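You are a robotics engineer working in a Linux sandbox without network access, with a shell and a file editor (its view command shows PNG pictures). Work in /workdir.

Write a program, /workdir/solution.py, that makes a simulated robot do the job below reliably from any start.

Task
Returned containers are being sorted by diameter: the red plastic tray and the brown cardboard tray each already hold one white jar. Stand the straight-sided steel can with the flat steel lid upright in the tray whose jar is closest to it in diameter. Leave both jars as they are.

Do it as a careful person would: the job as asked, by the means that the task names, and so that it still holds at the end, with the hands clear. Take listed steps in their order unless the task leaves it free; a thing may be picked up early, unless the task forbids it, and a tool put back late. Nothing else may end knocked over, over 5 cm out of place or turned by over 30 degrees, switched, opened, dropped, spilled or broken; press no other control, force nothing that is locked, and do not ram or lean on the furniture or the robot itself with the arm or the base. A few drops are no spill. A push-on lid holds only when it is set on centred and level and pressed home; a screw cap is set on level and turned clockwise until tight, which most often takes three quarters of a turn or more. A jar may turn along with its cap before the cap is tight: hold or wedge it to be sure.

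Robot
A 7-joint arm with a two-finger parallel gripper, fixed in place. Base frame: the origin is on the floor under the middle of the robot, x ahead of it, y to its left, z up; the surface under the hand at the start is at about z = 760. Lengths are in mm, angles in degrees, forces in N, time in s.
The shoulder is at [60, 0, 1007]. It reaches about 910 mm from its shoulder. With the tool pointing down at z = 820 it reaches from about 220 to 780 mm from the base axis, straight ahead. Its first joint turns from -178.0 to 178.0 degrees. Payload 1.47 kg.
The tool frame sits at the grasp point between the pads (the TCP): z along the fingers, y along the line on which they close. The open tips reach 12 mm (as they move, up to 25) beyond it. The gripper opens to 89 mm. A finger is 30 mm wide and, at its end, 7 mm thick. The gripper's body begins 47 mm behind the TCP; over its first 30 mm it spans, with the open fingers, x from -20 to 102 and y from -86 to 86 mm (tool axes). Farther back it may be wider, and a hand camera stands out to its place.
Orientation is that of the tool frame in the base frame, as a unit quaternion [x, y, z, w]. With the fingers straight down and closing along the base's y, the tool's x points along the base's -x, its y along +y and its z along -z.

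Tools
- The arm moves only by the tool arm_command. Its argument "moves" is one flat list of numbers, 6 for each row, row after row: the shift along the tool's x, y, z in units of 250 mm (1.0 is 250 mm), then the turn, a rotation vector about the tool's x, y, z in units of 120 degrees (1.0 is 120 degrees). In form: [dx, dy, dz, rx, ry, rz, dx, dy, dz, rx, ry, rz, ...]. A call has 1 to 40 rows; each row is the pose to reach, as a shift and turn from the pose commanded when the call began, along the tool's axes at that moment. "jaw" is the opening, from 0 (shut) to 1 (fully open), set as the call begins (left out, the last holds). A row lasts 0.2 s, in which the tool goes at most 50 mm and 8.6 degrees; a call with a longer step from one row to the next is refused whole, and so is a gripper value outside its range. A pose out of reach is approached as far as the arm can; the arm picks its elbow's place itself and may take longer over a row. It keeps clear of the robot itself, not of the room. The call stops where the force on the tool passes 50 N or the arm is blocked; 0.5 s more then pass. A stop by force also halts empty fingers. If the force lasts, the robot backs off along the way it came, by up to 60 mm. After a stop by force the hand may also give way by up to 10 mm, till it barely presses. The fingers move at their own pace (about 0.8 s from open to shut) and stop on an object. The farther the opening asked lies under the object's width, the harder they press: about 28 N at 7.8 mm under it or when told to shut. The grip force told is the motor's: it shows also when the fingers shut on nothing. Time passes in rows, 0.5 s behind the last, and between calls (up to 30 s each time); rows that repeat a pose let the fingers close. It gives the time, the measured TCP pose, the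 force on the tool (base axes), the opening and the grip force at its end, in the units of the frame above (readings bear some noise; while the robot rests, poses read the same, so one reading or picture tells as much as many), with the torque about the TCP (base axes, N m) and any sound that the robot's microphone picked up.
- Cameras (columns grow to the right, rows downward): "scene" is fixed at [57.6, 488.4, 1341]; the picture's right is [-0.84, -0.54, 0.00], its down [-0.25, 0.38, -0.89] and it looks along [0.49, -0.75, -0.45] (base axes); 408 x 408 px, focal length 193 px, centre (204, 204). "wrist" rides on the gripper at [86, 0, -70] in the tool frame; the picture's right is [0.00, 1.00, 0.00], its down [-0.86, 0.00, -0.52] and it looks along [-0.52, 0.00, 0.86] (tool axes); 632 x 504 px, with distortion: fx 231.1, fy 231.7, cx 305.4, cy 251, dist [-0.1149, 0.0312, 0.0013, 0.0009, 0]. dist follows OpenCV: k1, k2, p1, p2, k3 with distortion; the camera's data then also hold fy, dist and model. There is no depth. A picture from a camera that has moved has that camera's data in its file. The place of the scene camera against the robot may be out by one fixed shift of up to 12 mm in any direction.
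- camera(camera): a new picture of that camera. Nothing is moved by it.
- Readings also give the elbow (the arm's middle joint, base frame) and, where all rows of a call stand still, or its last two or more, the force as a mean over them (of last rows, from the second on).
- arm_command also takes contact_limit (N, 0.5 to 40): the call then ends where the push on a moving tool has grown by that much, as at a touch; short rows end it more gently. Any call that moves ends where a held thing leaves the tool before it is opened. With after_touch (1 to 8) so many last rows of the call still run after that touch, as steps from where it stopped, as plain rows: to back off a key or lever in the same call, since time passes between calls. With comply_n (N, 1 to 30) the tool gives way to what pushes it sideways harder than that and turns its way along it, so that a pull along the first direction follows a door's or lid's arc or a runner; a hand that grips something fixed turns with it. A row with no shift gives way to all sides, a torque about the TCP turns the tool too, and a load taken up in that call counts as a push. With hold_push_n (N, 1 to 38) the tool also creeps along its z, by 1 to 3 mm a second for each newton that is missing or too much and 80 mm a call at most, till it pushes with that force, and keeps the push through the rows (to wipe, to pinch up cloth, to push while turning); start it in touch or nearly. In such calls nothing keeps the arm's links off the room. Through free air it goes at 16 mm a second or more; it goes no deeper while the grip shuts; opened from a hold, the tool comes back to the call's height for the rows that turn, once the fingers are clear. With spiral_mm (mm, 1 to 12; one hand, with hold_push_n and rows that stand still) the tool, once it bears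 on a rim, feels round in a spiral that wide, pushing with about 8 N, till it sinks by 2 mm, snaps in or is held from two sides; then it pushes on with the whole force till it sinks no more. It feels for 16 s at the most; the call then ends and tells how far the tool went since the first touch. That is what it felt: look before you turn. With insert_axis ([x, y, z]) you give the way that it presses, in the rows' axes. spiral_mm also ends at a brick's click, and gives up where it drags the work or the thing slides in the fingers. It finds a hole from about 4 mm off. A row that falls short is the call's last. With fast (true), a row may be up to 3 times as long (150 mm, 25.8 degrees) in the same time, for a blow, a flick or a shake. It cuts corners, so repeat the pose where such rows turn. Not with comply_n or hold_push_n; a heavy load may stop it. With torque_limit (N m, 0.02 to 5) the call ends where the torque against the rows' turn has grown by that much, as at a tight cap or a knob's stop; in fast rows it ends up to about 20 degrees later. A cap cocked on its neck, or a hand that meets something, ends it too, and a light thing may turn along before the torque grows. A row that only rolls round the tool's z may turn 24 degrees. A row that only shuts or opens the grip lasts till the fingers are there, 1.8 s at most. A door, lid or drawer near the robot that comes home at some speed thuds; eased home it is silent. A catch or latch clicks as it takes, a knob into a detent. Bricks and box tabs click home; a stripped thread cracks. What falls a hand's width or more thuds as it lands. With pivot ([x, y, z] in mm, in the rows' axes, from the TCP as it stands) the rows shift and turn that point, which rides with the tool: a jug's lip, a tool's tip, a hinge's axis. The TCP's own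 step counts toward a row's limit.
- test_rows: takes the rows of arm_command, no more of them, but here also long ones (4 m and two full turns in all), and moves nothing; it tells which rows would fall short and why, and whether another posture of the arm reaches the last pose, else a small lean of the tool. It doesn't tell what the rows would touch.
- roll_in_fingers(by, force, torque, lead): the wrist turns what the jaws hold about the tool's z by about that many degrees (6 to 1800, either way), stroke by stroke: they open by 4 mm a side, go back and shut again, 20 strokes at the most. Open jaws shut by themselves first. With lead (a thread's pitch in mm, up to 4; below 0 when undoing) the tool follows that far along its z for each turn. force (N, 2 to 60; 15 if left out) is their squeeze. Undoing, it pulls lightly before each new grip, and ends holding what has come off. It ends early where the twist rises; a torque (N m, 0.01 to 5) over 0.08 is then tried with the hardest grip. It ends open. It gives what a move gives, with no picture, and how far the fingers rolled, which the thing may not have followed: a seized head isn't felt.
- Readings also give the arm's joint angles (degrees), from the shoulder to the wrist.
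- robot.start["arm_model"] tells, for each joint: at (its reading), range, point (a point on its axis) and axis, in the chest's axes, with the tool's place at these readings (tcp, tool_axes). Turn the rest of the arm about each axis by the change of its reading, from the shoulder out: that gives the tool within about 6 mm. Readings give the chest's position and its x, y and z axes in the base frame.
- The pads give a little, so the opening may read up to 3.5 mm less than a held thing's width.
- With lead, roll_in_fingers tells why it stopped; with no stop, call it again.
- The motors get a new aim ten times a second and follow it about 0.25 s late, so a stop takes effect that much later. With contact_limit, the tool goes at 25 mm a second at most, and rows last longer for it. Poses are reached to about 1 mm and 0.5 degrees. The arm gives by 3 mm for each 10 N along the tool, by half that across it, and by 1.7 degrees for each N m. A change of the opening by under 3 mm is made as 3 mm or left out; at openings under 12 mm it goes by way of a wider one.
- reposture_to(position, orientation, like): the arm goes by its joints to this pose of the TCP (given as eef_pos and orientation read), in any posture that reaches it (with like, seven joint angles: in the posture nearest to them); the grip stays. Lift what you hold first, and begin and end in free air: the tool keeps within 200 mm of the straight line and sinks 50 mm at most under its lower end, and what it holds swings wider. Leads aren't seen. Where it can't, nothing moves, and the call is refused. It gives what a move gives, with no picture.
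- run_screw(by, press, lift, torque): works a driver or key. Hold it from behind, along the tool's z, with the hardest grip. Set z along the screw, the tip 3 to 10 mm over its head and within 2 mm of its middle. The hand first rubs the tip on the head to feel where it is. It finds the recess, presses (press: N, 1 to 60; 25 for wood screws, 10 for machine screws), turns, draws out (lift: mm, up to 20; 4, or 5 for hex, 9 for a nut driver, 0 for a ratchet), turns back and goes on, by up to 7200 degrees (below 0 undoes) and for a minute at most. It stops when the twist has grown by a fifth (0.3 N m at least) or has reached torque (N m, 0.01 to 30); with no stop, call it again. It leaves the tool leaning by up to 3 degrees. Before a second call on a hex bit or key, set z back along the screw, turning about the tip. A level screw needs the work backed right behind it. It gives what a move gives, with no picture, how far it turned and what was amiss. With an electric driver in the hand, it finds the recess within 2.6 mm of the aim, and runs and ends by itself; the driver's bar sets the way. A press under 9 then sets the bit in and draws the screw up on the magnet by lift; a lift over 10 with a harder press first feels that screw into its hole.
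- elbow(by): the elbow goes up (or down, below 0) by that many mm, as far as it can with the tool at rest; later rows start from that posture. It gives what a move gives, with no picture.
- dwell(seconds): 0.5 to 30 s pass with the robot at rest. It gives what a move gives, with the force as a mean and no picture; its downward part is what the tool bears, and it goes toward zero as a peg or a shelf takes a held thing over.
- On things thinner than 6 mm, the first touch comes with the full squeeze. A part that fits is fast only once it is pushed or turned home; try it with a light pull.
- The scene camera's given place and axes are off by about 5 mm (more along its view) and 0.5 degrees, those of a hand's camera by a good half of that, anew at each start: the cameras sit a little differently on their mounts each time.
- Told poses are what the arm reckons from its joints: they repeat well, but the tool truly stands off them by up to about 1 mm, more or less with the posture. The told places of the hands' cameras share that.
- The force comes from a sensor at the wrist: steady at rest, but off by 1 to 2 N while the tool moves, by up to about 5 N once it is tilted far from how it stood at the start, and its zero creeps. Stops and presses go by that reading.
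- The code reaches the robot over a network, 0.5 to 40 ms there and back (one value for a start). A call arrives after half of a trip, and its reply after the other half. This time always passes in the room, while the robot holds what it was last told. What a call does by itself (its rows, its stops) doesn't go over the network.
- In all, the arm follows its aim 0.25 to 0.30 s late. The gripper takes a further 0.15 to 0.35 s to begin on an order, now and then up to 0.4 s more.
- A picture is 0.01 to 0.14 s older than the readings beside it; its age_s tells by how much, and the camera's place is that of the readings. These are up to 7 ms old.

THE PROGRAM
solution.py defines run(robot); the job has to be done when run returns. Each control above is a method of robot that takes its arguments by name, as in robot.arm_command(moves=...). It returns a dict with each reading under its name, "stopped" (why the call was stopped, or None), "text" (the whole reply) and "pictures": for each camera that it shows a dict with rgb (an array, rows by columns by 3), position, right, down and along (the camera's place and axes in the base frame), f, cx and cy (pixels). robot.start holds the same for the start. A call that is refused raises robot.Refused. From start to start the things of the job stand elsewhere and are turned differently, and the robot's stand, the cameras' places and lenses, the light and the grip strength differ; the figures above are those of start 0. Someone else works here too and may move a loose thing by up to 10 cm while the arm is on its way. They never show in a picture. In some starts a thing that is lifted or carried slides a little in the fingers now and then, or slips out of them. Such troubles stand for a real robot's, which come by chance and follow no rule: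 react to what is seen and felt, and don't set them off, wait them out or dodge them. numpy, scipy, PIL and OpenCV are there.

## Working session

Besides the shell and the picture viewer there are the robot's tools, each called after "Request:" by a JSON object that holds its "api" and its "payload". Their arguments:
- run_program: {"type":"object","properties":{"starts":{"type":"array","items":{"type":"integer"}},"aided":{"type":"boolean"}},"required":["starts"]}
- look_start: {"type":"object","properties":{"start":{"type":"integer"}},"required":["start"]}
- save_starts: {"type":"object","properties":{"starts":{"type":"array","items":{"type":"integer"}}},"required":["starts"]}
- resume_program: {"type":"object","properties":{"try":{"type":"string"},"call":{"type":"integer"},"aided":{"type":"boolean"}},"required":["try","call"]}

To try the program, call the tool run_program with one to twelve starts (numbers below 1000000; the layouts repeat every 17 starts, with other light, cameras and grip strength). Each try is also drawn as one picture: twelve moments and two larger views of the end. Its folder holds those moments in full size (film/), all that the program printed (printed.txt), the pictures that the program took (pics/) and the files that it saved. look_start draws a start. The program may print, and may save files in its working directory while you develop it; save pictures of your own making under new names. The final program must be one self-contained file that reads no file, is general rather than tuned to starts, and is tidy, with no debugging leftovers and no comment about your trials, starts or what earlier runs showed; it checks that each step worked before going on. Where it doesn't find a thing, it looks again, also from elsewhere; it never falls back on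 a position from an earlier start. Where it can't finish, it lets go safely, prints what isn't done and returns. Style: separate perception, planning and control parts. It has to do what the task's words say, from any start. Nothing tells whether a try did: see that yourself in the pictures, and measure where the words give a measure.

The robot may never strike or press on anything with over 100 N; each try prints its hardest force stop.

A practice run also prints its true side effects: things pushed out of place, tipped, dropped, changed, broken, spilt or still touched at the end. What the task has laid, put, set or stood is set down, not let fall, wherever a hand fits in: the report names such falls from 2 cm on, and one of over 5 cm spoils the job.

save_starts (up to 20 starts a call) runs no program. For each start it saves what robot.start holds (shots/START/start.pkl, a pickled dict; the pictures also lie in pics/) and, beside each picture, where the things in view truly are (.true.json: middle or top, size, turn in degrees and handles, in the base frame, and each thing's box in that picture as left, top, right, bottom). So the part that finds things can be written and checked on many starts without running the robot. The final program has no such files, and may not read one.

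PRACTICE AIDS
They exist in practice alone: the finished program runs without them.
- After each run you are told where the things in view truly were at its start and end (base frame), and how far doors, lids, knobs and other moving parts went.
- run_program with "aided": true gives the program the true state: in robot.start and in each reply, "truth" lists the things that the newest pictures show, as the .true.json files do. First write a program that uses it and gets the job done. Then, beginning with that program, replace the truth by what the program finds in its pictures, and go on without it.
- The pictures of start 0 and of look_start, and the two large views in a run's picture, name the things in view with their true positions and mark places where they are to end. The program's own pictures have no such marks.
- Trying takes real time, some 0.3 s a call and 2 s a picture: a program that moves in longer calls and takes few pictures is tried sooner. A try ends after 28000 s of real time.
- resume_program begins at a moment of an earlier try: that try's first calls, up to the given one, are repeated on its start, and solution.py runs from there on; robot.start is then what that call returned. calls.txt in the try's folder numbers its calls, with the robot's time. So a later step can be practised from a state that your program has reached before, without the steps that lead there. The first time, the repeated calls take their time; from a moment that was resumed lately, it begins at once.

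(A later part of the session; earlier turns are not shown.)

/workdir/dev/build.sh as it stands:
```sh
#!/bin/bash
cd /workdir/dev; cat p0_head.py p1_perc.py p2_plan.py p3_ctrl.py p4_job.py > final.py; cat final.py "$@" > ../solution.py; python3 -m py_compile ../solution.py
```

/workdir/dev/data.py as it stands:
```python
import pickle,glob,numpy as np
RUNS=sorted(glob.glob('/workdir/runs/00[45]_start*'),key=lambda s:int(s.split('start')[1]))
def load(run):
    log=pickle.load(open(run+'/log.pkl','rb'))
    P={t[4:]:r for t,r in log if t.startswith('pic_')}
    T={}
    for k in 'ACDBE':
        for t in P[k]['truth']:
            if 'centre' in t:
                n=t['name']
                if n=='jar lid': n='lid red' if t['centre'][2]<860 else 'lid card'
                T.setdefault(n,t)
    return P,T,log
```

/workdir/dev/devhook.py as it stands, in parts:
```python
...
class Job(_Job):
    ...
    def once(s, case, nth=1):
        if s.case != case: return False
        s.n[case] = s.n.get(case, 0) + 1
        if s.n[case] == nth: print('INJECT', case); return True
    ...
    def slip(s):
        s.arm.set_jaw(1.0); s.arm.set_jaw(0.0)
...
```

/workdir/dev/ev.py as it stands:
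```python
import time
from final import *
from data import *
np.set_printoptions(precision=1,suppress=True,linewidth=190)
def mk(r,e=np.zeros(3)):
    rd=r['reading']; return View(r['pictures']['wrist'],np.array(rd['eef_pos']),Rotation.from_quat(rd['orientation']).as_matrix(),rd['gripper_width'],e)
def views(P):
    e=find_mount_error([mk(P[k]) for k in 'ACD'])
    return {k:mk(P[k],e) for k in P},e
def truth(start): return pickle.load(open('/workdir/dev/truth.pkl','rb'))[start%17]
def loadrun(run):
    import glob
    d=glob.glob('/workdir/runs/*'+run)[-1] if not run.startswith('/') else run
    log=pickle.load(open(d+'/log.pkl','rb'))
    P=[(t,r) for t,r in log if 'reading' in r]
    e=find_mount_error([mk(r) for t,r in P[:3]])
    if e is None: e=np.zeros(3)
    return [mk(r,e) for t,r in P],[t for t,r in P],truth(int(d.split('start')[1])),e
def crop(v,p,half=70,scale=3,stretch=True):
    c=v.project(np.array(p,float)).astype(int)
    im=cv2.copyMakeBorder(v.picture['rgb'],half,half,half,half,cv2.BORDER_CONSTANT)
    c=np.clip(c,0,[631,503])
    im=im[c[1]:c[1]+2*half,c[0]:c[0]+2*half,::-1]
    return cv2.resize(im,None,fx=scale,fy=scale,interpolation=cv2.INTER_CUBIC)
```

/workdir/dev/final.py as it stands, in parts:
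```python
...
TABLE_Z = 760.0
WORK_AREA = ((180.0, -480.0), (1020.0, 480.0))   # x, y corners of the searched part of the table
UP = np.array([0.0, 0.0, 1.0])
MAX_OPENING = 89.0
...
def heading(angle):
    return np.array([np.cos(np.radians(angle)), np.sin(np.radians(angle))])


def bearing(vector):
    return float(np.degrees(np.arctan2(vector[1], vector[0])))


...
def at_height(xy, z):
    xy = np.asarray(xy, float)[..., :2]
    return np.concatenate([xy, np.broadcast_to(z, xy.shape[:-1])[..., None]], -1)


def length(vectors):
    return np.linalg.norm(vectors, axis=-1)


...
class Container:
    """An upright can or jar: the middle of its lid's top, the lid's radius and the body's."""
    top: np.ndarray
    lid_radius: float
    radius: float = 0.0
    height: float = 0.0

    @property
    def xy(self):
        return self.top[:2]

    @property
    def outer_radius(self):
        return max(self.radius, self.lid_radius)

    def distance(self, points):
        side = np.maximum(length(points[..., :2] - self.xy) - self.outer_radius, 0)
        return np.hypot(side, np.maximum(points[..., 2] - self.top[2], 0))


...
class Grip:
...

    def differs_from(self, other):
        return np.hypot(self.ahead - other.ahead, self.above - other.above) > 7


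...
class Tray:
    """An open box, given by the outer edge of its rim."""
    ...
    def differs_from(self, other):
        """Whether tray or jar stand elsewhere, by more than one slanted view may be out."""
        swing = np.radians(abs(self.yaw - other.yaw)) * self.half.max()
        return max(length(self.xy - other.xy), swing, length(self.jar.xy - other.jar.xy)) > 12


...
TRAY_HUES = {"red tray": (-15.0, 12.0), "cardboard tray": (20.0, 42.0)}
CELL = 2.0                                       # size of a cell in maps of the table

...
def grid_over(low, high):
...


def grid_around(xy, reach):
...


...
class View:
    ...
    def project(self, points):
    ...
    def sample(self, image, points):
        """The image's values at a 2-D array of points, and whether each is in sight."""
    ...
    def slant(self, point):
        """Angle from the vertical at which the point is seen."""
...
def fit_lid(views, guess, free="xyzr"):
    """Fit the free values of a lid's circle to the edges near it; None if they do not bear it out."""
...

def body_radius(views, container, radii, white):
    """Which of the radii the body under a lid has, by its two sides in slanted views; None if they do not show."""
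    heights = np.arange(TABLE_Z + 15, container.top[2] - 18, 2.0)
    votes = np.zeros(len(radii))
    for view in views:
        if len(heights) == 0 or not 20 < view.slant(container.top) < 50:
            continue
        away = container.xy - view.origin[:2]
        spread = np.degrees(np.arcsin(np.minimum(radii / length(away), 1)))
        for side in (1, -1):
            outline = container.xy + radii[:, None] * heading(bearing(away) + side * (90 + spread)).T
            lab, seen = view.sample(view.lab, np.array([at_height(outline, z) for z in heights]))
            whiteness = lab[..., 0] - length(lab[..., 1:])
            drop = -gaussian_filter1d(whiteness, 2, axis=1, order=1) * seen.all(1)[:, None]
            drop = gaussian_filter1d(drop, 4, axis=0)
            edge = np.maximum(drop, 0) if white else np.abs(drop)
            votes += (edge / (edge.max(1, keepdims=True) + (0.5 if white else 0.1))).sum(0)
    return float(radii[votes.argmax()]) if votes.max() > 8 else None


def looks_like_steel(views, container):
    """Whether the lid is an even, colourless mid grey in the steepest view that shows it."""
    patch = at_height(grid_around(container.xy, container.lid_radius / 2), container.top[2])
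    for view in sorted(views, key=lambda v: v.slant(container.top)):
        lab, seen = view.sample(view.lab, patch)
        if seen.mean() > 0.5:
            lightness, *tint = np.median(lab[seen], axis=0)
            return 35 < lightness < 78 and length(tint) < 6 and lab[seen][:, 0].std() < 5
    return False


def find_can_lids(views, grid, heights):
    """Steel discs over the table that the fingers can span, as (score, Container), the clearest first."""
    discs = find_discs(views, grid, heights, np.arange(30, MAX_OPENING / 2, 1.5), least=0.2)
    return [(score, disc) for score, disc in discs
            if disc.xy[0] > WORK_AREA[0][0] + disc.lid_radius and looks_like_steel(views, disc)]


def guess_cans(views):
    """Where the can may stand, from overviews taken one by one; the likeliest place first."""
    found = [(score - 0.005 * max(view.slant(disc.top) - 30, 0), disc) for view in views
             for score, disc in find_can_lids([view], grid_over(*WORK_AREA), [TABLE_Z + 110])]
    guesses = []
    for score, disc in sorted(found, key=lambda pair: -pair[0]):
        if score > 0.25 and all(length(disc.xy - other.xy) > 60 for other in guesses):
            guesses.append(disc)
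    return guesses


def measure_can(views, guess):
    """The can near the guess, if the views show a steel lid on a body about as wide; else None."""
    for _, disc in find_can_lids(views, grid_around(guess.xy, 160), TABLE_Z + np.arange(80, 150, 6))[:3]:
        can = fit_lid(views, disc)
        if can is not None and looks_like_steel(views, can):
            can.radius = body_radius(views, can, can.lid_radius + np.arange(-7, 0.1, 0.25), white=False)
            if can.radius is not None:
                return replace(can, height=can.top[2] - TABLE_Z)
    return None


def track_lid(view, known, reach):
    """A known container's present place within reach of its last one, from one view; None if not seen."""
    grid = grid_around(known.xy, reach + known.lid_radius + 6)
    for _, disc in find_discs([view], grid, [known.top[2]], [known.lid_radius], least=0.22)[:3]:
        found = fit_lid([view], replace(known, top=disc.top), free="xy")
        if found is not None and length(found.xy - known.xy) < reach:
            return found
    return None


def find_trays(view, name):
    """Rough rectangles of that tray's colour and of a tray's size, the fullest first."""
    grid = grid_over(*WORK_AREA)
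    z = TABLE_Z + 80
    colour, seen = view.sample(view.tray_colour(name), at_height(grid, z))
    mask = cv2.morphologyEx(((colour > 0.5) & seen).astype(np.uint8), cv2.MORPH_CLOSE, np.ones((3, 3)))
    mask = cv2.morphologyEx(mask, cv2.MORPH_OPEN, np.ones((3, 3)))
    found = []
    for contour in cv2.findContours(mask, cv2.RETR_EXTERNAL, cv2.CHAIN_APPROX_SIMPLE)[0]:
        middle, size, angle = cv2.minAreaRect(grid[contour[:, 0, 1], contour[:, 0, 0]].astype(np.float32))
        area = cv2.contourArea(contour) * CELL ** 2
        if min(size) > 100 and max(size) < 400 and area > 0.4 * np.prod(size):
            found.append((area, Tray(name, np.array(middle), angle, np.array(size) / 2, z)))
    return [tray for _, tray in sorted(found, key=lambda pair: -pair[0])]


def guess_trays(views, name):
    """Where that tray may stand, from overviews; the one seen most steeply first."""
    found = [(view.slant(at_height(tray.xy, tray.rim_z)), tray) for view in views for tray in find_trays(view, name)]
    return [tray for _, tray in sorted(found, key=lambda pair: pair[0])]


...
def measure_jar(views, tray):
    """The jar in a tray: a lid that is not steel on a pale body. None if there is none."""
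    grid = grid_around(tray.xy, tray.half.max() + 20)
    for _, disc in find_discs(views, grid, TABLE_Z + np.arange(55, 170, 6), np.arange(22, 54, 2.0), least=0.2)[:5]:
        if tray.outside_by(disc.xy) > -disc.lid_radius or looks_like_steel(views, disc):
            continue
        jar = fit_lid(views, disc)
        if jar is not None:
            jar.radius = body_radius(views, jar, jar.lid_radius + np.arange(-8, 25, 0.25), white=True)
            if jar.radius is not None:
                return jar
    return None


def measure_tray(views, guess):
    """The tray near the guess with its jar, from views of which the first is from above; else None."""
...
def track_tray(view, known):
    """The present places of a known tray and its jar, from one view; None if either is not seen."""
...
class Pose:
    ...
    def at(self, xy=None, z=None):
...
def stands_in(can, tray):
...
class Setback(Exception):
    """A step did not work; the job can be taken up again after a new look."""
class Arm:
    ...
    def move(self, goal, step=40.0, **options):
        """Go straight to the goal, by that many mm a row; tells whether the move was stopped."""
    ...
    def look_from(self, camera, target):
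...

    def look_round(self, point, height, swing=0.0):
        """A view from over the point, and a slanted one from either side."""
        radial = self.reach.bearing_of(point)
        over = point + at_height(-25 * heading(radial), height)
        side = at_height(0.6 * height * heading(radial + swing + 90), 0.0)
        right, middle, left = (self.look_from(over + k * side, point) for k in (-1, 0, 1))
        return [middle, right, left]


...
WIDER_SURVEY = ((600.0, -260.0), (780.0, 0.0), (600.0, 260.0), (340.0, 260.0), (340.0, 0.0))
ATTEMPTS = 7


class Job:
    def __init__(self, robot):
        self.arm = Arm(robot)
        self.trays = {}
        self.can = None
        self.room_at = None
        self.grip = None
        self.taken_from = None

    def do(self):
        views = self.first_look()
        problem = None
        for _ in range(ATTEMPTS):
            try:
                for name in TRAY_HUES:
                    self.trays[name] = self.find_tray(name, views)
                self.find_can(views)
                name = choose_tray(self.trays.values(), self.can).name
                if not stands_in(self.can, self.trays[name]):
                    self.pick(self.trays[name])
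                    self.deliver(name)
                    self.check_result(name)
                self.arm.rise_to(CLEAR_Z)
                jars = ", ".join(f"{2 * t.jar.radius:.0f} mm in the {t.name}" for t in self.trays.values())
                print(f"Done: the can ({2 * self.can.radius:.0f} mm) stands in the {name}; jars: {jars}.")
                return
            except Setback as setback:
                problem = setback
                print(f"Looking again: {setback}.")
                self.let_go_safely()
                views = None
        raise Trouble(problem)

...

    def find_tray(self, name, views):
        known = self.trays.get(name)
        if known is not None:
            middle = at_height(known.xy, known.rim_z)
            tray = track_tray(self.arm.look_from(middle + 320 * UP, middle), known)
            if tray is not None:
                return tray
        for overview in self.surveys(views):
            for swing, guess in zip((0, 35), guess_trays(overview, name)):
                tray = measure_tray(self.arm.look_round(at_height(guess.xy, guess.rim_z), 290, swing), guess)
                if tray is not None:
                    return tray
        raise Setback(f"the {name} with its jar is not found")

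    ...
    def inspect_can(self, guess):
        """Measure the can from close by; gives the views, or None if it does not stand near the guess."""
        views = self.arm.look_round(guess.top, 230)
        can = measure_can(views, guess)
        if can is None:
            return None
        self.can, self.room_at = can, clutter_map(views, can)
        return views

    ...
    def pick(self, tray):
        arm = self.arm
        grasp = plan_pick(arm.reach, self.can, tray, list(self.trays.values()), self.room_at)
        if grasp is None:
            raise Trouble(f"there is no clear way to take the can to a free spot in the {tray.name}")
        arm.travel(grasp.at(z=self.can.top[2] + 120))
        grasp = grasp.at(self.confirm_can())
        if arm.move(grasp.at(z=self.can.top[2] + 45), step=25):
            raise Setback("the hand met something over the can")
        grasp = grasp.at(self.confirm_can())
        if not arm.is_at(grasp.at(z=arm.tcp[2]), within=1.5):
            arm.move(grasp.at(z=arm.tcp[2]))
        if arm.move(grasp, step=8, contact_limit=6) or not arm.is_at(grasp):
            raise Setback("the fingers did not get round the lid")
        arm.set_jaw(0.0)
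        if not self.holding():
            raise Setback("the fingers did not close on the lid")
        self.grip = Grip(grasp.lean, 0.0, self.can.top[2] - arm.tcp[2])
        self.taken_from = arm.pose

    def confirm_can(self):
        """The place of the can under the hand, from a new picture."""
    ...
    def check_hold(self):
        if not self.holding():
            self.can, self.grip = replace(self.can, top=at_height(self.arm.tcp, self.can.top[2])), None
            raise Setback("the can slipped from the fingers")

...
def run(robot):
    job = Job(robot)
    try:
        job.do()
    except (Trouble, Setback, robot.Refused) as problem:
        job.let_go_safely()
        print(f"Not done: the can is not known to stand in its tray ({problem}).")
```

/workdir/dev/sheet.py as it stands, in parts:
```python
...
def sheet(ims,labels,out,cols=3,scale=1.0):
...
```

View /workdir/tmp/sheet.png

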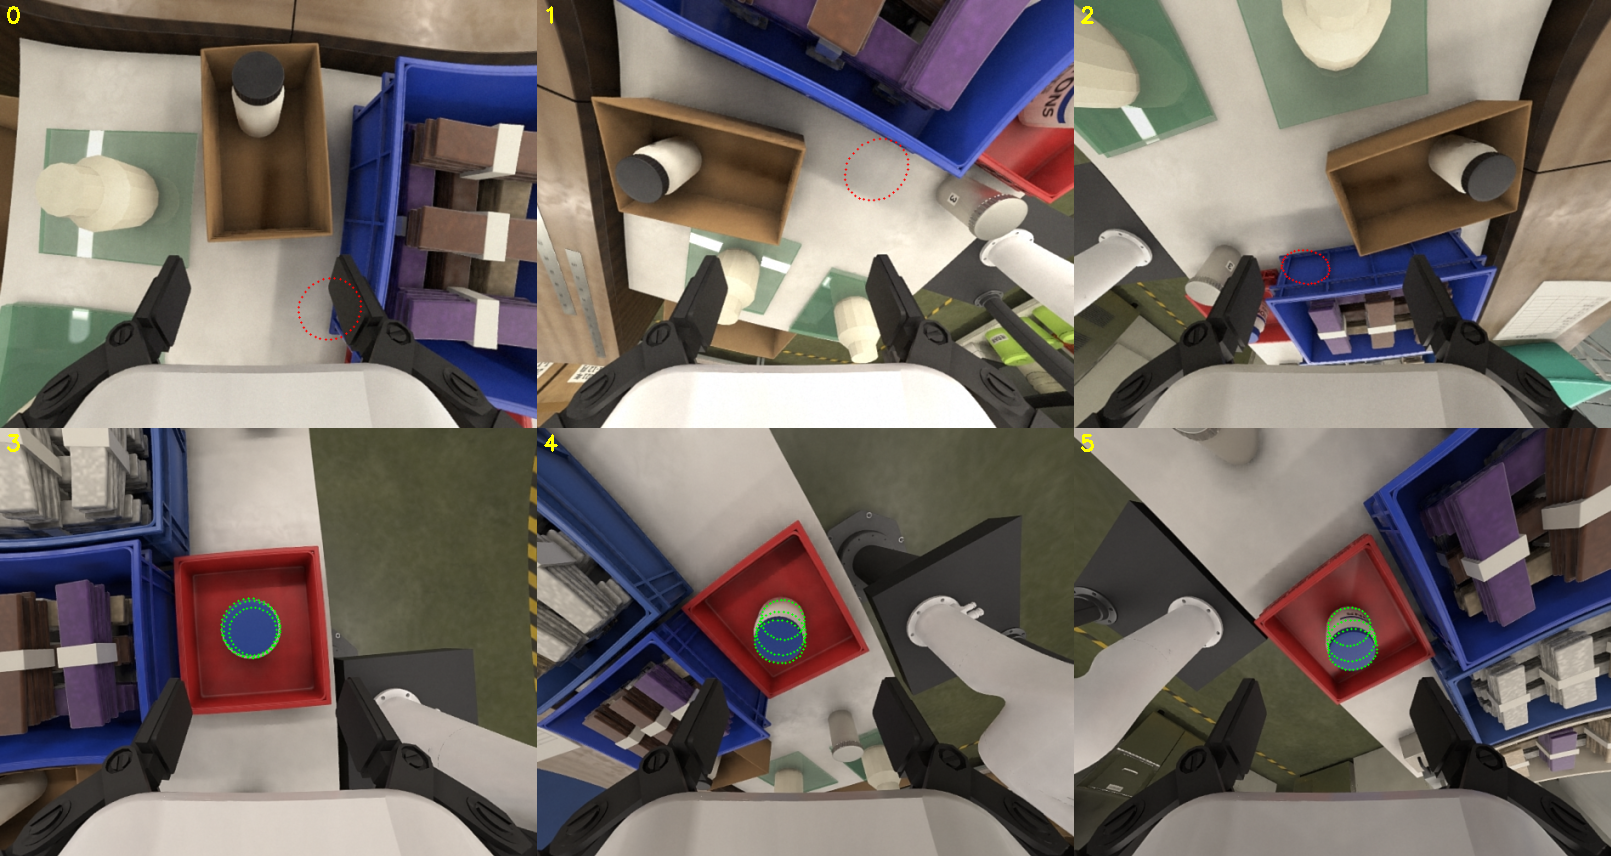

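```bash
cd /workdir/dev; python3 - <<'EOF'
def sub(fn,a,b):
    s=open(fn).read(); assert s.count(a)==1,(fn,a,s.count(a)); open(fn,'w').write(s.replace(a,b))
s=open('p1_perc.py').read()
a=s.index('def body_radius'); b=s.index('def looks_like_steel')
open('old_body.py','w').write(s[a:b])
s=s[:a]+'''def side_votes(view, container, radii, side, white):
    """For each of the radii, how clearly a slanted view shows the body's left (1) or right (-1) side there."""
    away = container.xy - view.origin[:2]
    spread = np.degrees(np.arcsin(np.minimum(radii / length(away), 1)))
    outline = container.xy + radii[:, None] * heading(bearing(away) + side * (90 + spread)).T
    heights = np.arange(TABLE_Z + 15, container.top[2] - 18, 2.0)
    lab, seen = view.sample(view.lab, np.array([at_height(outline, z) for z in heights]))
    whiteness = lab[..., 0] - length(lab[..., 1:])
    drop = -gaussian_filter1d(whiteness, 2, axis=1, order=1) * seen.all(1)[:, None]
    drop = gaussian_filter1d(drop, 4, axis=0)
    edge = np.maximum(drop, 0) if white else np.abs(drop)
    return (edge / (edge.max(1, keepdims=True) + (0.5 if white else 0.1))).sum(0)


def body_radius(views, container, span, white):
    """The radius of the body under a lid, within that span about the lid's; None if its sides do not show."""
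    radii = container.lid_radius + np.arange(*span, 0.25)
    votes = np.zeros(len(radii))
    for view in views:
        if container.top[2] > TABLE_Z + 40 and 20 < view.slant(container.top) < 50:
            # The body may show a little to one side of its place, which leaves its width as it is.
            votes += np.max([side_votes(view, container, radii + shift, 1, white)
                             + side_votes(view, container, radii - shift, -1, white)
                             for shift in np.arange(-SH, SH + 0.1, 0.5)], axis=0)
    return float(radii[votes.argmax()]) if votes.max() > 8 else None


'''+s[b:]
open('p1_perc.py','w').write(s)
sub('p1_perc.py','can.lid_radius + np.arange(-7, 0.1, 0.25), white=False','(-7, 0.1), white=False')
sub('p1_perc.py','jar.lid_radius + np.arange(-8, 25, 0.25), white=True','(-8, 25), white=True')
sub('p1_perc.py','CELL = 2.0','SH = 2.5\nCELL = 2.0')
EOF
./build.sh devlog.py
cat > t12.py <<'EOF'
from ev import *
import final,glob,sys
from multiprocessing import Pool
def one(run):
    V,tags,T,e=loadrun(run)
    c=lambda n:np.array(T[n]['centre'])
    it=[i for i,t in enumerate(tags) if 'find_tray' in t and 'look_round' in t][:6]
    ic=[i for i,t in enumerate(tags) if 'find_can' in t and 'look_round' in t][:3]
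    ie=[i for i,t in enumerate(tags) if 'check_result' in t][-3:]
    things=[]
    for name,tn,jn,ii in (('red tray','reject tray','trim jar',it[:3]),('cardboard tray','card tray','reagent jar',it[3:])):
        vs=[V[ii[1]],V[ii[0]],V[ii[2]]]; t=measure_tray(vs,Tray(name,c(tn)[:2],0,np.ones(2),840)); things.append((vs,t and t.jar,(-8,25),True))
    vs=[V[ic[1]],V[ic[0]],V[ic[2]]]; things.append((vs,measure_can(vs,Container(c('pot lid'),39)),(-7,.1),False))
    if ie:
        vs=[V[ie[1]],V[ie[0]],V[ie[2]]]; things.append((vs,measure_can(vs,Container(c('card tray'),39)),(-7,.1),False))
    else: things.append((None,None,0,0))
    out=[]
    for sh in (0,1.5,2.5):
        final.SH=sh
        out.append([np.nan if x is None else 2*(body_radius(vs,x,span,w) or np.nan) for vs,x,span,w in things])
    return out
if __name__=='__main__':
    runs=sorted(glob.glob('/workdir/runs/00[89]_start*')+glob.glob('/workdir/runs/010_start*'))
    A=np.array(Pool(2).map(one,runs))
    np.set_printoptions(precision=1)
    for k in range(3): print('mean',np.nanmean(A[:,k],0),'sd',np.nanstd(A[:,k],0),'min',np.nanmin(A[:,k],0),'max',np.nanmax(A[:,k],0),np.isnan(A[:,k]).sum(0))
EOF
time OMP_NUM_THREADS=1 python3 t12.py
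```

```text
mean [91.4 73.  73.4 73. ] sd [1.2 0.5 1.8 0.7] min [85.3 71.8 69.1 71.5] max [93.  73.9 76.4 74.4] [0 0 0 1]
mean [91.5 72.9 73.2 73.1] sd [0.6 0.8 1.8 0.6] min [89.3 70.6 69.1 72.2] max [92.6 73.9 76.5 74.4] [0 0 0 1]
mean [91.5 72.6 73.4 73.1] sd [0.5 1.4 1.6 0.6] min [89.8 68.6 68.1 72. ] max [92.6 73.9 76.6 74.4] [0 0 0 1]
real	2m17.281s
user	4m1.966s
sys	0m6.631s
```

```bash
cd /workdir/dev; python3 - <<'EOF'
def sub(fn,a,b):
    s=open(fn).read(); assert s.count(a)==1,(fn,a,s.count(a)); open(fn,'w').write(s.replace(a,b))
sub('p1_perc.py','SH = 2.5\n','')
sub('p1_perc.py','np.arange(-SH, SH + 0.1, 0.5)','np.linspace(-1.5, 1.5, 7)')
s=open('p1_perc.py').read()
a=s.index('def track_lid'); b=s.index('def find_trays')
tl=s[a:b]; s=s[:a]+s[b:]
a=s.index('def side_votes')
s=s[:a]+tl+'''def measure_lid(views, disc):
    """The lid fitted to a disc, if at least two of the views each show it there; else None."""
    lid = fit_lid(views, disc)
    if lid is None or sum(track_lid(view, lid, 8) is not None for view in views) < 2:
        return None
    return lid


'''+s[a:]
open('p1_perc.py','w').write(s)
sub('p1_perc.py','can = fit_lid(views, disc)','can = measure_lid(views, disc)')
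sub('p1_perc.py','jar = fit_lid(views, disc)','jar = measure_lid(views, disc)')
sub('p4_job.py','''        self.taken_from = None

''','''        self.taken_from = None
        self.has_fallen = False

''')
sub('p4_job.py','if not stands_in(self.can, self.trays[name]):\n                    self.pick','if self.has_fallen or not stands_in(self.can, self.trays[name]):\n                    self.pick')
sub('p4_job.py','''        self.taken_from = arm.pose
''','''        self.taken_from = arm.pose
        self.has_fallen = False
''')
sub('p4_job.py','''            self.can, self.grip = replace(self.can, top=at_height(self.arm.tcp, self.can.top[2])), None
''','''            self.can = replace(self.can, top=at_height(self.arm.tcp, self.can.top[2]))
            self.grip, self.has_fallen = None, True
''')
sub('p4_job.py','''print(f"Not done: the can is not known to stand in its tray ({problem}).")''','''print(f"Not done: standing the can in the tray with the closest jar ({problem}).")''')
EOF
./build.sh devlog.py
cat > t13.py <<'EOF'
from ev import *
import final,glob,sys
from multiprocessing import Pool
def one(run):
    V,tags,T,e=loadrun(run)
    c=lambda n:np.array(T[n]['centre'])
    it=[i for i,t in enumerate(tags) if 'find_tray' in t and 'look_round' in t][:6]
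    ic=[i for i,t in enumerate(tags) if 'inspect_can' in t]
    s=f"{run.split('runs/')[1]:>16}"
    n=lambda vs,x: sum(track_lid(v,x,8) is not None for v in vs)
    for name,tn,jn,ii in (('red tray','reject tray','trim jar',it[:3]),('cardboard tray','card tray','reagent jar',it[3:])):
        vs=[V[ii[1]],V[ii[0]],V[ii[2]]]; t=measure_tray(vs,Tray(name,c(tn)[:2],0,np.ones(2),840))
        s+=' | '+('None' if t is None else f'{n(vs,t.jar)} {2*t.jar.radius:.0f}')
    for k in range(0,len(ic)-2,3):
        ii=ic[k:k+3]; vs=[V[ii[1]],V[ii[0]],V[ii[2]]]
        g=at_height(vs[0].origin[:2]+25*heading(bearing(vs[0].origin[:2])),873.)
        x=measure_can(vs,Container(g,39))
        s+=' | '+('None' if x is None else f'{n(vs,x)} {2*x.radius:.0f} {x.xy.round()}')
    return s
if __name__=='__main__':
    runs=sorted(glob.glob('/workdir/runs/00[6789]_start*')+glob.glob('/workdir/runs/010_start*'))
    for o in Pool(2).imap(one,runs): print(o,flush=True)
EOF
time OMP_NUM_THREADS=1 python3 t13.py
```

```text
    006_start100 | 3 90 | 2 72 | 3 70 [375.  76.] | 3 72 [597.  46.]
    006_start114 | 3 92 | 3 71 | None | 3 46 [ 658. -362.] | 2 55 [ 657. -365.] | None | 2 46 [ 553. -363.] | 3 47 [ 657. -363.] | None | 3 45 [ 659. -361.] | 3 50 [ 658. -363.] | 3 47 [ 658. -363.] | 2 44 [ 554. -363.] | 3 72 [297. 162.] | 3 72 [890. 169.]
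    007_start105 | 3 92 | None | 3 73 [329. 116.] | 2 50 [ 708. -414.] | 3 43 [ 708. -413.] | 3 75 [329. 116.] | 3 72 [887. 102.]
    007_start107 | 3 92 | None | None | 3 73 [311. 127.] | 3 71 [311. 127.] | 3 76 [311. 127.] | 3 73 [311. 128.] | 3 76 [311. 128.] | 3 76 [311. 127.]
    007_start111 | 3 91 | 3 73 | 3 48 [ 709. -413.] | 3 49 [ 714. -552.] | None | 2 55 [ 603. -414.] | 3 53 [ 709. -413.] | 3 55 [ 713. -552.] | 3 70 [280. 171.] | 3 73 [743.  98.]
    007_start112 | 3 90 | None | 3 72 [323. -69.] | 3 72 [324. -69.] | 3 72 [324. -69.] | 3 72 [735.  68.]
    007_start115 | 3 91 | None | 3 71 [301.  72.] | None | 2 47 [ 655. -464.] | None | 3 72 [300.  73.] | 2 53 [ 551. -464.] | 3 42 [ 552. -461.] | 2 45 [ 657. -464.] | 3 45 [ 655. -464.] | 3 77 [300.  73.] | None | 3 60 [ 549. -467.] | None | 2 43 [ 656. -463.] | 3 51 [ 656. -462.] | 3 73 [301.  72.] | None | 2 51 [ 655. -464.] | None | None | 3 49 [ 656. -464.] | 3 73 [301.  73.] | None | 3 51 [ 552. -463.] | 3 55 [ 656. -462.] | None | 2 47 [ 549. -465.] | 3 71 [301.  73.] | 2 43 [ 553. -462.] | 3 53 [ 551. -463.] | 2 54 [ 553. -467.] | None | 2 54 [ 550. -463.] | 3 72 [301.  73.] | None | None | None | None | 2 53 [ 552. -464.]
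    007_start116 | 3 92 | 3 73 | 3 71 [270. -48.] | 3 72 [269. -48.] | 3 72 [270. -47.] | 3 72 [270. -47.] | 3 72 [270. -47.] | 3 72 [270. -47.]
    008_start201 | 3 92 | 3 73 | 3 72 [270. -47.] | 3 73 [705.  16.]
    008_start202 | 3 92 | 2 73 | 3 73 [376.  77.] | 3 74 [603.  48.]
    008_start203 | 3 91 | 3 73 | 3 72 [509.  53.] | 3 73 [704.  14.]
    008_start204 | 3 91 | 3 73 | 3 75 [491. 174.] | 3 73 [698. 104.]
    008_start205 | 3 91 | 3 73 | 3 76 [431.  49.] | 3 72 [754.  15.]
    008_start206 | 3 92 | 3 73 | 3 76 [378. 152.] | 3 72 [705.  65.]
    008_start207 | 3 91 | 3 71 | 3 72 [330. 117.] | 3 72 [878. 101.]
    008_start208 | 3 92 | 3 74 | 3 71 [442. 156.] | 3 73 [588. 111.]
    008_start209 | 3 91 | 3 73 | 3 74 [311. 127.] | 3 73 [671. 101.]
    008_start210 | 3 91 | 3 73 | 3 73 [543.  71.] | 3 73 [735. 134.]
    008_start211 | 3 92 | 3 74 | 3 71 [512. 103.] | 3 73 [711.  65.]
    008_start212 | 3 91 | 3 73 | 3 72 [411.  79.] | 3 74 [699. 180.]
   009_start1013 | 3 92 | 3 73 | 3 69 [324. -70.] | 3 73 [746.  67.]
 009_start130555 | 3 91 | 3 71 | 3 75 [296. 163.] | 3 72 [890. 168.]
  009_start20777 | 3 91 | 3 71 | 3 75 [329. 116.] | 3 72 [870. 101.]
 009_start271828 | 3 93 | 3 74 | 3 76 [376.  76.] | 3 74 [601.  45.]
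 009_start314159 | 3 92 | 3 73 | 3 72 [509.  55.] | 3 73 [703.  15.]
  009_start48123 | 3 91 | 3 73 | 3 75 [302.  73.] | 3 73 [818.  77.]
 009_start500013 | 3 91 | 3 74 | 3 72 [281. 169.] | 3 73 [747.  95.]
   009_start5234 | 3 92 | 3 73 | 3 69 [376.  75.] | 3 73 [376.  75.] | 3 72 [376.  75.] | 3 73 [611.  43.]
 009_start654321 | 3 92 | 3 73 | 3 73 [411.  79.] | 3 74 [693. 178.]
  009_start77001 | 3 91 | 3 73 | 3 72 [410.  81.] | 3 73 [688. 179.]
 009_start808080 | 3 92 | 3 73 | 3 73 [378. 153.] | 3 73 [710.  66.]
 009_start999331 | 3 92 | 3 71 | 3 78 [330. 115.] | 3 76 [332. 111.] | 3 73 [883.  99.]
      010_start0 | 3 91 | 3 73 | 3 74 [489. 174.] | 3 72 [489. 175.] | 3 72 [698. 106.]
      010_start1 | 3 92 | 3 73 | 3 76 [430.  49.] | 3 76 [431.  48.] | 3 73 [754.  14.]
     010_start10 | 3 93 | 3 73 | 3 73 [325. -69.] | None | None | 3 72 [353. -60.] | 3 74 [743.  69.]
     010_start11 | 3 91 | 3 73 | 3 74 [308.  65.] | 3 73 [726.  78.]
     010_start13 | 3 92 | 3 74 | 3 73 [302.  74.] | 3 74 [822.  78.]
      010_start2 | 3 89 | 3 72 | 3 74 [378. 153.] | 3 72 [696.  68.]
      010_start4 | 3 92 | 3 73 | 3 73 [442. 157.] | 3 73 [594. 112.]
      010_start5 | 3 92 | 3 74 | 3 70 [312. 128.] | 3 74 [674. 101.]
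      010_start6 | 3 92 | 3 73 | 3 74 [544.  71.] | 3 74 [545.  71.] | 3 74 [736. 133.]
      010_start7 | 3 91 | 3 72 | 3 73 [511. 104.] | 3 73 [700.  66.]
      010_start8 | 3 91 | 3 73 | 3 73 [412.  79.] | 3 74 [412.  96.] | 3 74 [689. 178.]
      010_start9 | 3 92 | 2 74 | 3 73 [280. 171.] | 3 76 [280. 172.] | 3 73 [749.  96.]
real	3m6.648s
user	5m56.716s
sys	0m9.435s
```

```bash
cd /workdir/dev; python3 - <<'EOF'
from ev import *
from sheet import sheet
ims=[]
for run,ks in (('006_start114',(1,)),('007_start111',(0,)),('007_start115',(11,))):
  V,tags,T,e=loadrun(run)
  ic=[i for i,t in enumerate(tags) if 'inspect_can' in t]
  for k in ks:
    ii=ic[3*k:3*k+3]; vs=[V[ii[1]],V[ii[0]],V[ii[2]]]
    g=at_height(vs[0].origin[:2]+25*heading(bearing(vs[0].origin[:2])),873.)
    print(find_can_lids(vs,grid_around(g[:2],160),TABLE_Z+np.arange(80,150,6))[:3])
    can=measure_can(vs,Container(g,39)); print(can)
    if can is None: continue
    for v in vs:
        im=v.picture['rgb'][:,:,::-1].copy()
        for p in v.project(can.top+at_height(can.lid_radius*heading(np.arange(0,360,10)).T,0.)): cv2.circle(im,tuple(p.astype(int)),1,(0,0,255),-1)
        ims.append(im)
sheet(ims,list(range(len(ims))),'/workdir/tmp/sheet.png',3,0.7)
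for run in ('007_start105','007_start112'):
    V,tags,T,e=loadrun(run); print([(i,t.split('<')[-2:]) for i,t in enumerate(tags)][:16])
EOF
```

```text
[(np.float64(0.26410606503486633), Container(top=array([ 658.8, -361.9,  876. ]), lid_radius=np.float64(30.0), radius=0.0, height=0.0)), (np.float64(0.23741084337234497), Container(top=array([ 560.8, -365.9,  882. ]), lid_radius=np.float64(30.0), radius=0.0, height=0.0))]
Container(top=array([ 658.2, -362.3,  879.6]), lid_radius=np.float64(28.831788796088585), radius=23.081788796088585, height=np.float64(119.6411031620811))
[(np.float64(0.26529577374458313), Container(top=array([ 708.1, -413.7,  876. ]), lid_radius=np.float64(30.0), radius=0.0, height=0.0)), (np.float64(0.25876709818840027), Container(top=array([ 600.1, -413.7,  876. ]), lid_radius=np.float64(30.0), radius=0.0, height=0.0)), (np.float64(0.2182285338640213), Container(top=array([ 598.1, -445.7,  876. ]), lid_radius=np.float64(30.0), radius=0.0, height=0.0))]
Container(top=array([ 708.6, -412.6,  877.6]), lid_radius=np.float64(28.339888709636668), radius=24.089888709636668, height=np.float64(117.64972058609601))
[(np.float64(0.24625441431999207), Container(top=array([ 550.5, -464.8,  882. ]), lid_radius=np.float64(30.0), radius=0.0, height=0.0)), (np.float64(0.2259272336959839), Container(top=array([ 656.5, -462.8,  876. ]), lid_radius=np.float64(30.0), radius=0.0, height=0.0))]
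Container(top=array([ 548.5, -466.7,  876.3]), lid_radius=np.float64(31.046794921075175), radius=30.046794921075175, height=np.float64(116.32305812819925))
[(0, ['survey', 'first_look']), (1, ['survey', 'first_look']), (2, ['survey', 'first_look']), (3, ['look_round', 'find_tray']), (4, ['look_round', 'find_tray']), (5, ['look_round', 'find_tray']), (6, ['look_round', 'find_tray']), (7, ['look_round', 'find_tray']), (8, ['look_round', 'find_tray']), (9, ['look_round', 'find_tray']), (10, ['look_round', 'find_tray']), (11, ['look_round', 'find_tray']), (12, ['inspect_can', 'find_can']), (13, ['inspect_can', 'find_can']), (14, ['inspect_can', 'find_can']), (15, ['inspect_can', 'find_can'])]
[(0, ['survey', 'first_look']), (1, ['survey', 'first_look']), (2, ['survey', 'first_look']), (3, ['look_round', 'find_tray']), (4, ['look_round', 'find_tray']), (5, ['look_round', 'find_tray']), (6, ['look_round', 'find_tray']), (7, ['look_round', 'find_tray']), (8, ['look_round', 'find_tray']), (9, ['look_round', 'find_tray']), (10, ['look_round', 'find_tray']), (11, ['look_round', 'find_tray']), (12, ['inspect_can', 'find_can']), (13, ['inspect_can', 'find_can']), (14, ['inspect_can', 'find_can']), (15, ['look', 'pick'])]
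```

View /workdir/tmp/sheet.png

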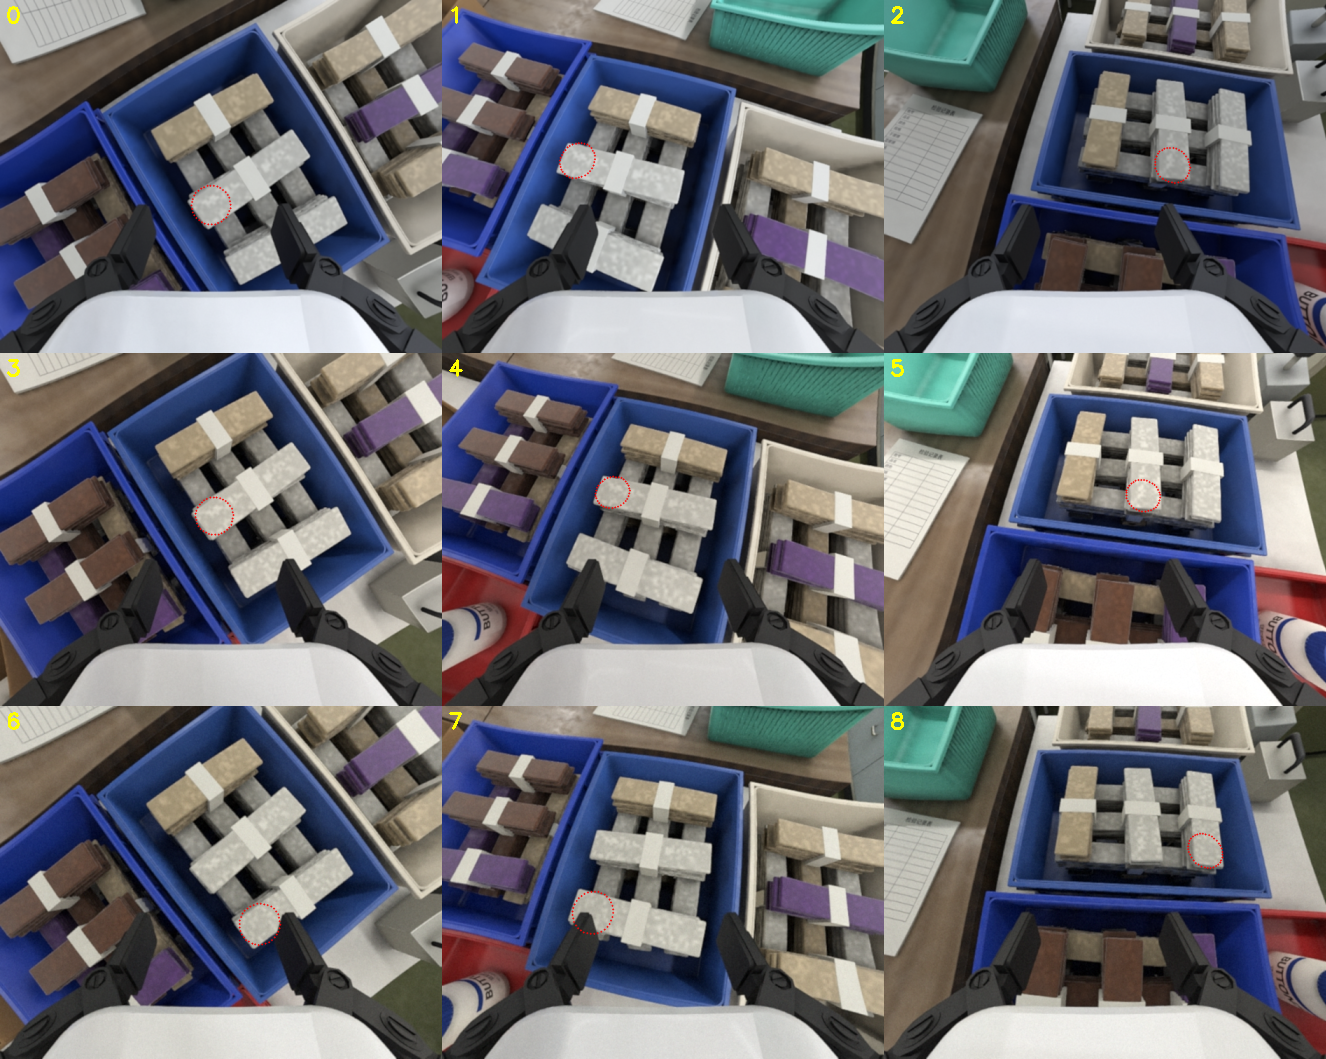

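```bash
cd /workdir/dev; cat > t14.py <<'EOF'
from ev import *
import final,glob,sys
from multiprocessing import Pool
def one(run):
    V,tags,T,e=loadrun(run)
    ic=[i for i,t in enumerate(tags) if 'inspect_can' in t]
    tr,fa=[],[]
    for k in range(0,min(len(ic)-2,45),3):
        ii=ic[k:k+3]; vs=[V[ii[1]],V[ii[0]],V[ii[2]]]
        g=vs[0].origin[:2]+25*heading(bearing(vs[0].origin[:2]))
        for s,d in find_can_lids(vs,grid_around(g,160),TABLE_Z+np.arange(80,150,6)):
            (tr if 37<d.lid_radius<41.9 and 866<d.top[2]<884 and s>0.3 else fa).append((round(s,2),d.lid_radius,tuple(d.top.round())))
    G=[]
    c=np.array(T['pot lid']['centre'][:2])
    for v in V[:3]:
        for s,d in find_can_lids([v], grid_over(*WORK_AREA), [TABLE_Z + 110]):
            G.append((length(d.xy-c)<20, s-0.005 * max(v.slant(d.top) - 30, 0), d.lid_radius))
    bt=max([g[1] for g in G if g[0]],default=0); bf=max([(g[1],g[2]) for g in G if not g[0]],default=(0,0))
    return f"{run.split('runs/')[1]:>16} true {[t[0] for t in tr][:6]} false {sorted(fa,reverse=True)[:2]} | survey true {bt:.2f} false {bf[0]:.2f} r{bf[1]}".replace('np.float64','')
if __name__=='__main__':
    runs=sorted(glob.glob('/workdir/runs/00[6789]_start*')+glob.glob('/workdir/runs/010_start*'))
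    for o in Pool(2).imap(one,runs): print(o,flush=True)
EOF
time OMP_NUM_THREADS=1 python3 t14.py
```

```text
    006_start100 true [(0.5), (0.75)] false [] | survey true 0.49 false 0.25 r36.0
    006_start114 true [(0.55), (0.73)] false [((0.29), (30.0), ((801.0), (-616.0), (888.0))), ((0.29), (30.0), ((659.0), (-362.0), (876.0)))] | survey true 0.44 false 0.35 r34.5
    007_start105 true [(0.51), (0.49), (0.67)] false [((0.24), (30.0), ((608.0), (-443.0), (888.0))), ((0.23), (30.0), ((709.0), (-415.0), (882.0)))] | survey true 0.50 false 0.23 r42.0
    007_start107 true [(0.53), (0.52), (0.55), (0.52), (0.54), (0.53)] false [] | survey true 0.50 false 0.28 r30.0
    007_start111 true [(0.48), (0.71)] false [((0.28), (30.0), ((713.0), (-551.0), (882.0))), ((0.28), (30.0), ((713.0), (-551.0), (882.0)))] | survey true 0.51 false 0.25 r42.0
    007_start112 true [(0.53), (0.53), (0.54), (0.71)] false [((0.22), (43.5), ((852.0), (206.0), (864.0)))] | survey true 0.55 false 0.33 r42.0
    007_start115 true [(0.4), (0.38), (0.37)] false [((0.25), (30.0), ((656.0), (-463.0), (876.0))), ((0.25), (30.0), ((656.0), (-464.0), (876.0)))] | survey true 0.43 false 0.34 r40.5
    007_start116 true [(0.52), (0.52), (0.51), (0.52), (0.52), (0.52)] false [] | survey true 0.59 false 0.25 r34.5
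    008_start201 true [(0.51), (0.73)] false [((0.2), (36.0), ((688.0), (166.0), (876.0)))] | survey true 0.60 false 0.23 r33.0
    008_start202 true [(0.44), (0.72)] false [] | survey true 0.32 false 0.24 r39.0
    008_start203 true [(0.55), (0.76)] false [] | survey true 0.54 false 0.26 r30.0
    008_start204 true [(0.52), (0.69)] false [] | survey true 0.58 false 0.24 r31.5
    008_start205 true [(0.53), (0.69)] false [((0.2), (30.0), ((586.0), (104.0), (900.0)))] | survey true 0.49 false 0.24 r34.5
    008_start206 true [(0.51), (0.74)] false [] | survey true 0.49 false 0.25 r43.5
    008_start207 true [(0.55), (0.72)] false [] | survey true 0.45 false 0.22 r40.5
    008_start208 true [(0.53), (0.74)] false [((0.27), (30.0), ((734.0), (-16.0), (864.0)))] | survey true 0.51 false 0.25 r30.0
    008_start209 true [(0.53), (0.75)] false [((0.21), (31.5), ((736.0), (242.0), (870.0)))] | survey true 0.60 false 0.27 r30.0
    008_start210 true [(0.43), (0.71)] false [] | survey true 0.47 false 0.25 r36.0
    008_start211 true [(0.44), (0.7)] false [] | survey true 0.42 false 0.22 r34.5
    008_start212 true [(0.54), (0.76)] false [((0.2), (40.5), ((567.0), (62.0), (864.0)))] | survey true 0.47 false 0.34 r40.5
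   009_start1013 true [(0.53), (0.77)] false [((0.25), (43.5), ((860.0), (208.0), (858.0)))] | survey true 0.68 false 0.33 r43.5
 009_start130555 true [(0.45), (0.64)] false [] | survey true 0.43 false 0.34 r34.5
  009_start20777 true [(0.5), (0.67)] false [] | survey true 0.50 false 0.22 r30.0
 009_start271828 true [(0.57), (0.77)] false [] | survey true 0.48 false 0.23 r40.5
 009_start314159 true [(0.54), (0.75)] false [] | survey true 0.53 false 0.24 r36.0
  009_start48123 true [(0.52), (0.73)] false [((0.21), (37.5), ((896.0), (-56.0), (840.0)))] | survey true 0.59 false 0.38 r40.5
 009_start500013 true [(0.53), (0.71)] false [((0.21), (36.0), ((847.0), (2.0), (858.0)))] | survey true 0.51 false 0.24 r36.0
   009_start5234 true [(0.59), (0.56), (0.59), (0.74)] false [((0.21), (43.5), ((470.0), (89.0), (858.0)))] | survey true 0.62 false 0.27 r30.0
 009_start654321 true [(0.46), (0.72)] false [] | survey true 0.34 false 0.30 r40.5
  009_start77001 true [(0.56), (0.71)] false [((0.21), (43.5), ((822.0), (304.0), (864.0)))] | survey true 0.45 false 0.31 r40.5
 009_start808080 true [(0.57), (0.72)] false [((0.22), (34.5), ((693.0), (216.0), (876.0))), ((0.2), (30.0), ((637.0), (212.0), (870.0)))] | survey true 0.61 false 0.25 r30.0
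 009_start999331 true [(0.51), (0.71)] false [((0.5), (40.5), ((330.0), (116.0), (864.0)))] | survey true 0.39 false 0.23 r33.0
      010_start0 true [(0.53), (0.45), (0.73)] false [] | survey true 0.58 false 0.23 r33.0
      010_start1 true [(0.54), (0.55), (0.79)] false [((0.21), (30.0), ((585.0), (101.0), (900.0))), ((0.21), (30.0), ((581.0), (112.0), (900.0)))] | survey true 0.41 false 0.24 r30.0
     010_start10 true [(0.5), (0.52), (0.72)] false [((0.23), (43.5), ((860.0), (212.0), (858.0))), ((0.22), (42.0), ((572.0), (-39.0), (858.0)))] | survey true 0.49 false 0.33 r43.5
     010_start11 true [(0.45), (0.73)] false [] | survey true 0.48 false 0.21 r31.5
     010_start13 true [(0.46), (0.73)] false [((0.22), (43.5), ((887.0), (212.0), (846.0))), ((0.21), (36.0), ((895.0), (-48.0), (846.0)))] | survey true 0.49 false 0.36 r42.0
      010_start2 true [(0.49), (0.7)] false [] | survey true 0.55 false 0.27 r31.5
      010_start4 true [(0.55), (0.7)] false [((0.25), (30.0), ((735.0), (-13.0), (864.0))), ((0.21), (31.5), ((523.0), (8.0), (858.0)))] | survey true 0.50 false 0.25 r30.0
      010_start5 true [(0.52), (0.74)] false [((0.25), (37.5), ((808.0), (235.0), (858.0)))] | survey true 0.46 false 0.26 r30.0
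      010_start6 true [(0.49), (0.47), (0.74)] false [] | survey true 0.54 false 0.24 r36.0
      010_start7 true [(0.53), (0.73)] false [((0.2), (39.0), ((543.0), (-5.0), (846.0)))] | survey true 0.59 false 0.27 r34.5
      010_start8 true [(0.57), (0.55), (0.75)] false [] | survey true 0.46 false 0.32 r40.5
      010_start9 true [(0.5), (0.52), (0.72)] false [((0.22), (42.0), ((854.0), (-1.0), (852.0)))] | survey true 0.46 false 0.26 r30.0
real	2m11.947s
user	4m7.615s
sys	0m11.700s
```

```bash
cd /workdir/dev; python3 - <<'EOF'
def sub(fn,a,b):
    s=open(fn).read(); assert s.count(a)==1,(fn,a,s.count(a)); open(fn,'w').write(s.replace(a,b))
sub('p1_perc.py','def find_can_lids(views, grid, heights):','def find_can_lids(views, grid, heights, least):')
sub('p1_perc.py','np.arange(30, MAX_OPENING / 2, 1.5), least=0.2)','np.arange(30, MAX_OPENING / 2, 1.5), least)')
sub('p1_perc.py','[TABLE_Z + 110])]','[TABLE_Z + 110], least=0.25)]')
sub('p1_perc.py','if score > 0.25 and all(length','if all(length')
sub('p1_perc.py','for score, disc in sorted(found, key=lambda pair: -pair[0]):\n        if all','for _, disc in sorted(found, key=lambda pair: -pair[0]):\n        if all')
sub('p1_perc.py','''    for _, disc in find_can_lids(views, grid_around(guess.xy, 160), TABLE_Z + np.arange(80, 150, 6))[:3]:
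''','''    grid = grid_around(guess.xy, 160)
    for _, disc in find_can_lids(views, grid, TABLE_Z + np.arange(80, 150, 6), least=0.33)[:3]:
''')
sub('p4_job.py','ATTEMPTS = 7\n','''SWINGS = (0.0, 30.0, -30.0)                      # after a miss, the next close look is from other sides
ATTEMPTS = 7
''')
sub('p4_job.py','''        self.has_fallen = False

    def do''','''        self.has_fallen = False
        self.misses = 0

    def do''')
sub('p4_job.py','''    def find_tray(self''','''    def examine(self, measure, guess, middle, height):
        """Look round a guess from that height over it; gives what the measure makes of that, and the views."""
        views = self.arm.look_round(middle, height, SWINGS[self.misses % len(SWINGS)])
        found = measure(views, guess)
        self.misses = self.misses + 1 if found is None else 0
        return found, views

    def find_tray(self''')
sub('p4_job.py','''            for swing, guess in zip((0, 35), guess_trays(overview, name)):
                tray = measure_tray(self.arm.look_round(at_height(guess.xy, guess.rim_z), 290, swing), guess)
''','''            for guess in guess_trays(overview, name)[:2]:
                tray, _ = self.examine(measure_tray, guess, guess.middle, 290)
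''')
sub('p4_job.py','''            middle = at_height(known.xy, known.rim_z)
            tray = track_tray(self.arm.look_from(middle + 320 * UP, middle), known)
''','''            tray = track_tray(self.arm.look_from(known.middle + 320 * UP, known.middle), known)
''')
sub('p4_job.py','''        views = self.arm.look_round(guess.top, 230)
        can = measure_can(views, guess)
''','''        can, views = self.examine(measure_can, guess, guess.top, 230)
''')
sub('p0_head.py','''    @property
    def axes(self):''','''    @property
    def middle(self):
        return at_height(self.xy, self.rim_z)

    @property
    def axes(self):''')
sub('p1_perc.py','view.slant(at_height(tray.xy, tray.rim_z))','view.slant(tray.middle)')
sub('p3_ctrl.py','swing=0.0','swing')
sub('p3_ctrl.py','''"""A view from over the point, and a slanted one from either side."""''','''"""A view from over the point, and a slanted one from either side; swing turns these round it."""''')
sub('p0_head.py','''    def differs_from(self, other):
        return np.hypot''','''    def differs_from(self, other):
        """Whether the can sits elsewhere, by more than a view of it may be out."""
        return np.hypot''')
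EOF
cat > cases2.py <<'EOF'
CASES = {0: ('drop_tray', None), 3: ('drop_tray', None), 12: ('drop_lift', 60), 14: ('can_late', (-12, 0)), 15: ('miss', 1), 16: ('miss', 2),
         5: ('putback', None), 6: ('can_late', (35, 0)), 9: ('tray_late', (50, 0, 0)), 13: ('drop_mid', 0.55), 2: ('drop_mid', 0.75), 1: ('tray_early', (70, 0, 0))}
_Job2 = Job
class Job(_Job2):
    def examine(s, measure, guess, middle, height):
        if s.case == 'miss': s.misses = s.arg
        return super().examine(measure, guess, middle, height)
    def carry_to(s, goal, step=30.0):
        if s.once('drop_mid', 2):
            a = s.arm.pose; mid = replace(goal, tcp=a.tcp + s.arg * (goal.tcp - a.tcp))
            s.arm.move(mid, step); s.slip()
        return super().carry_to(goal, step)
    def set_down_in(s, tray):
        if s.once('putback'):
            s.taken_from = s.taken_from.at(tray.xy - 128 * heading(tray.yaw if tray.half[0] > tray.half[1] else tray.yaw + 90) * np.sign(heading(tray.yaw if tray.half[0] > tray.half[1] else tray.yaw + 90)[0]))
            raise Setback('injected')
        return super().set_down_in(tray)
EOF
./build.sh devlog.py devhook.py cases2.py; awk 'length>120' final.py
```

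```text
(no output)
```

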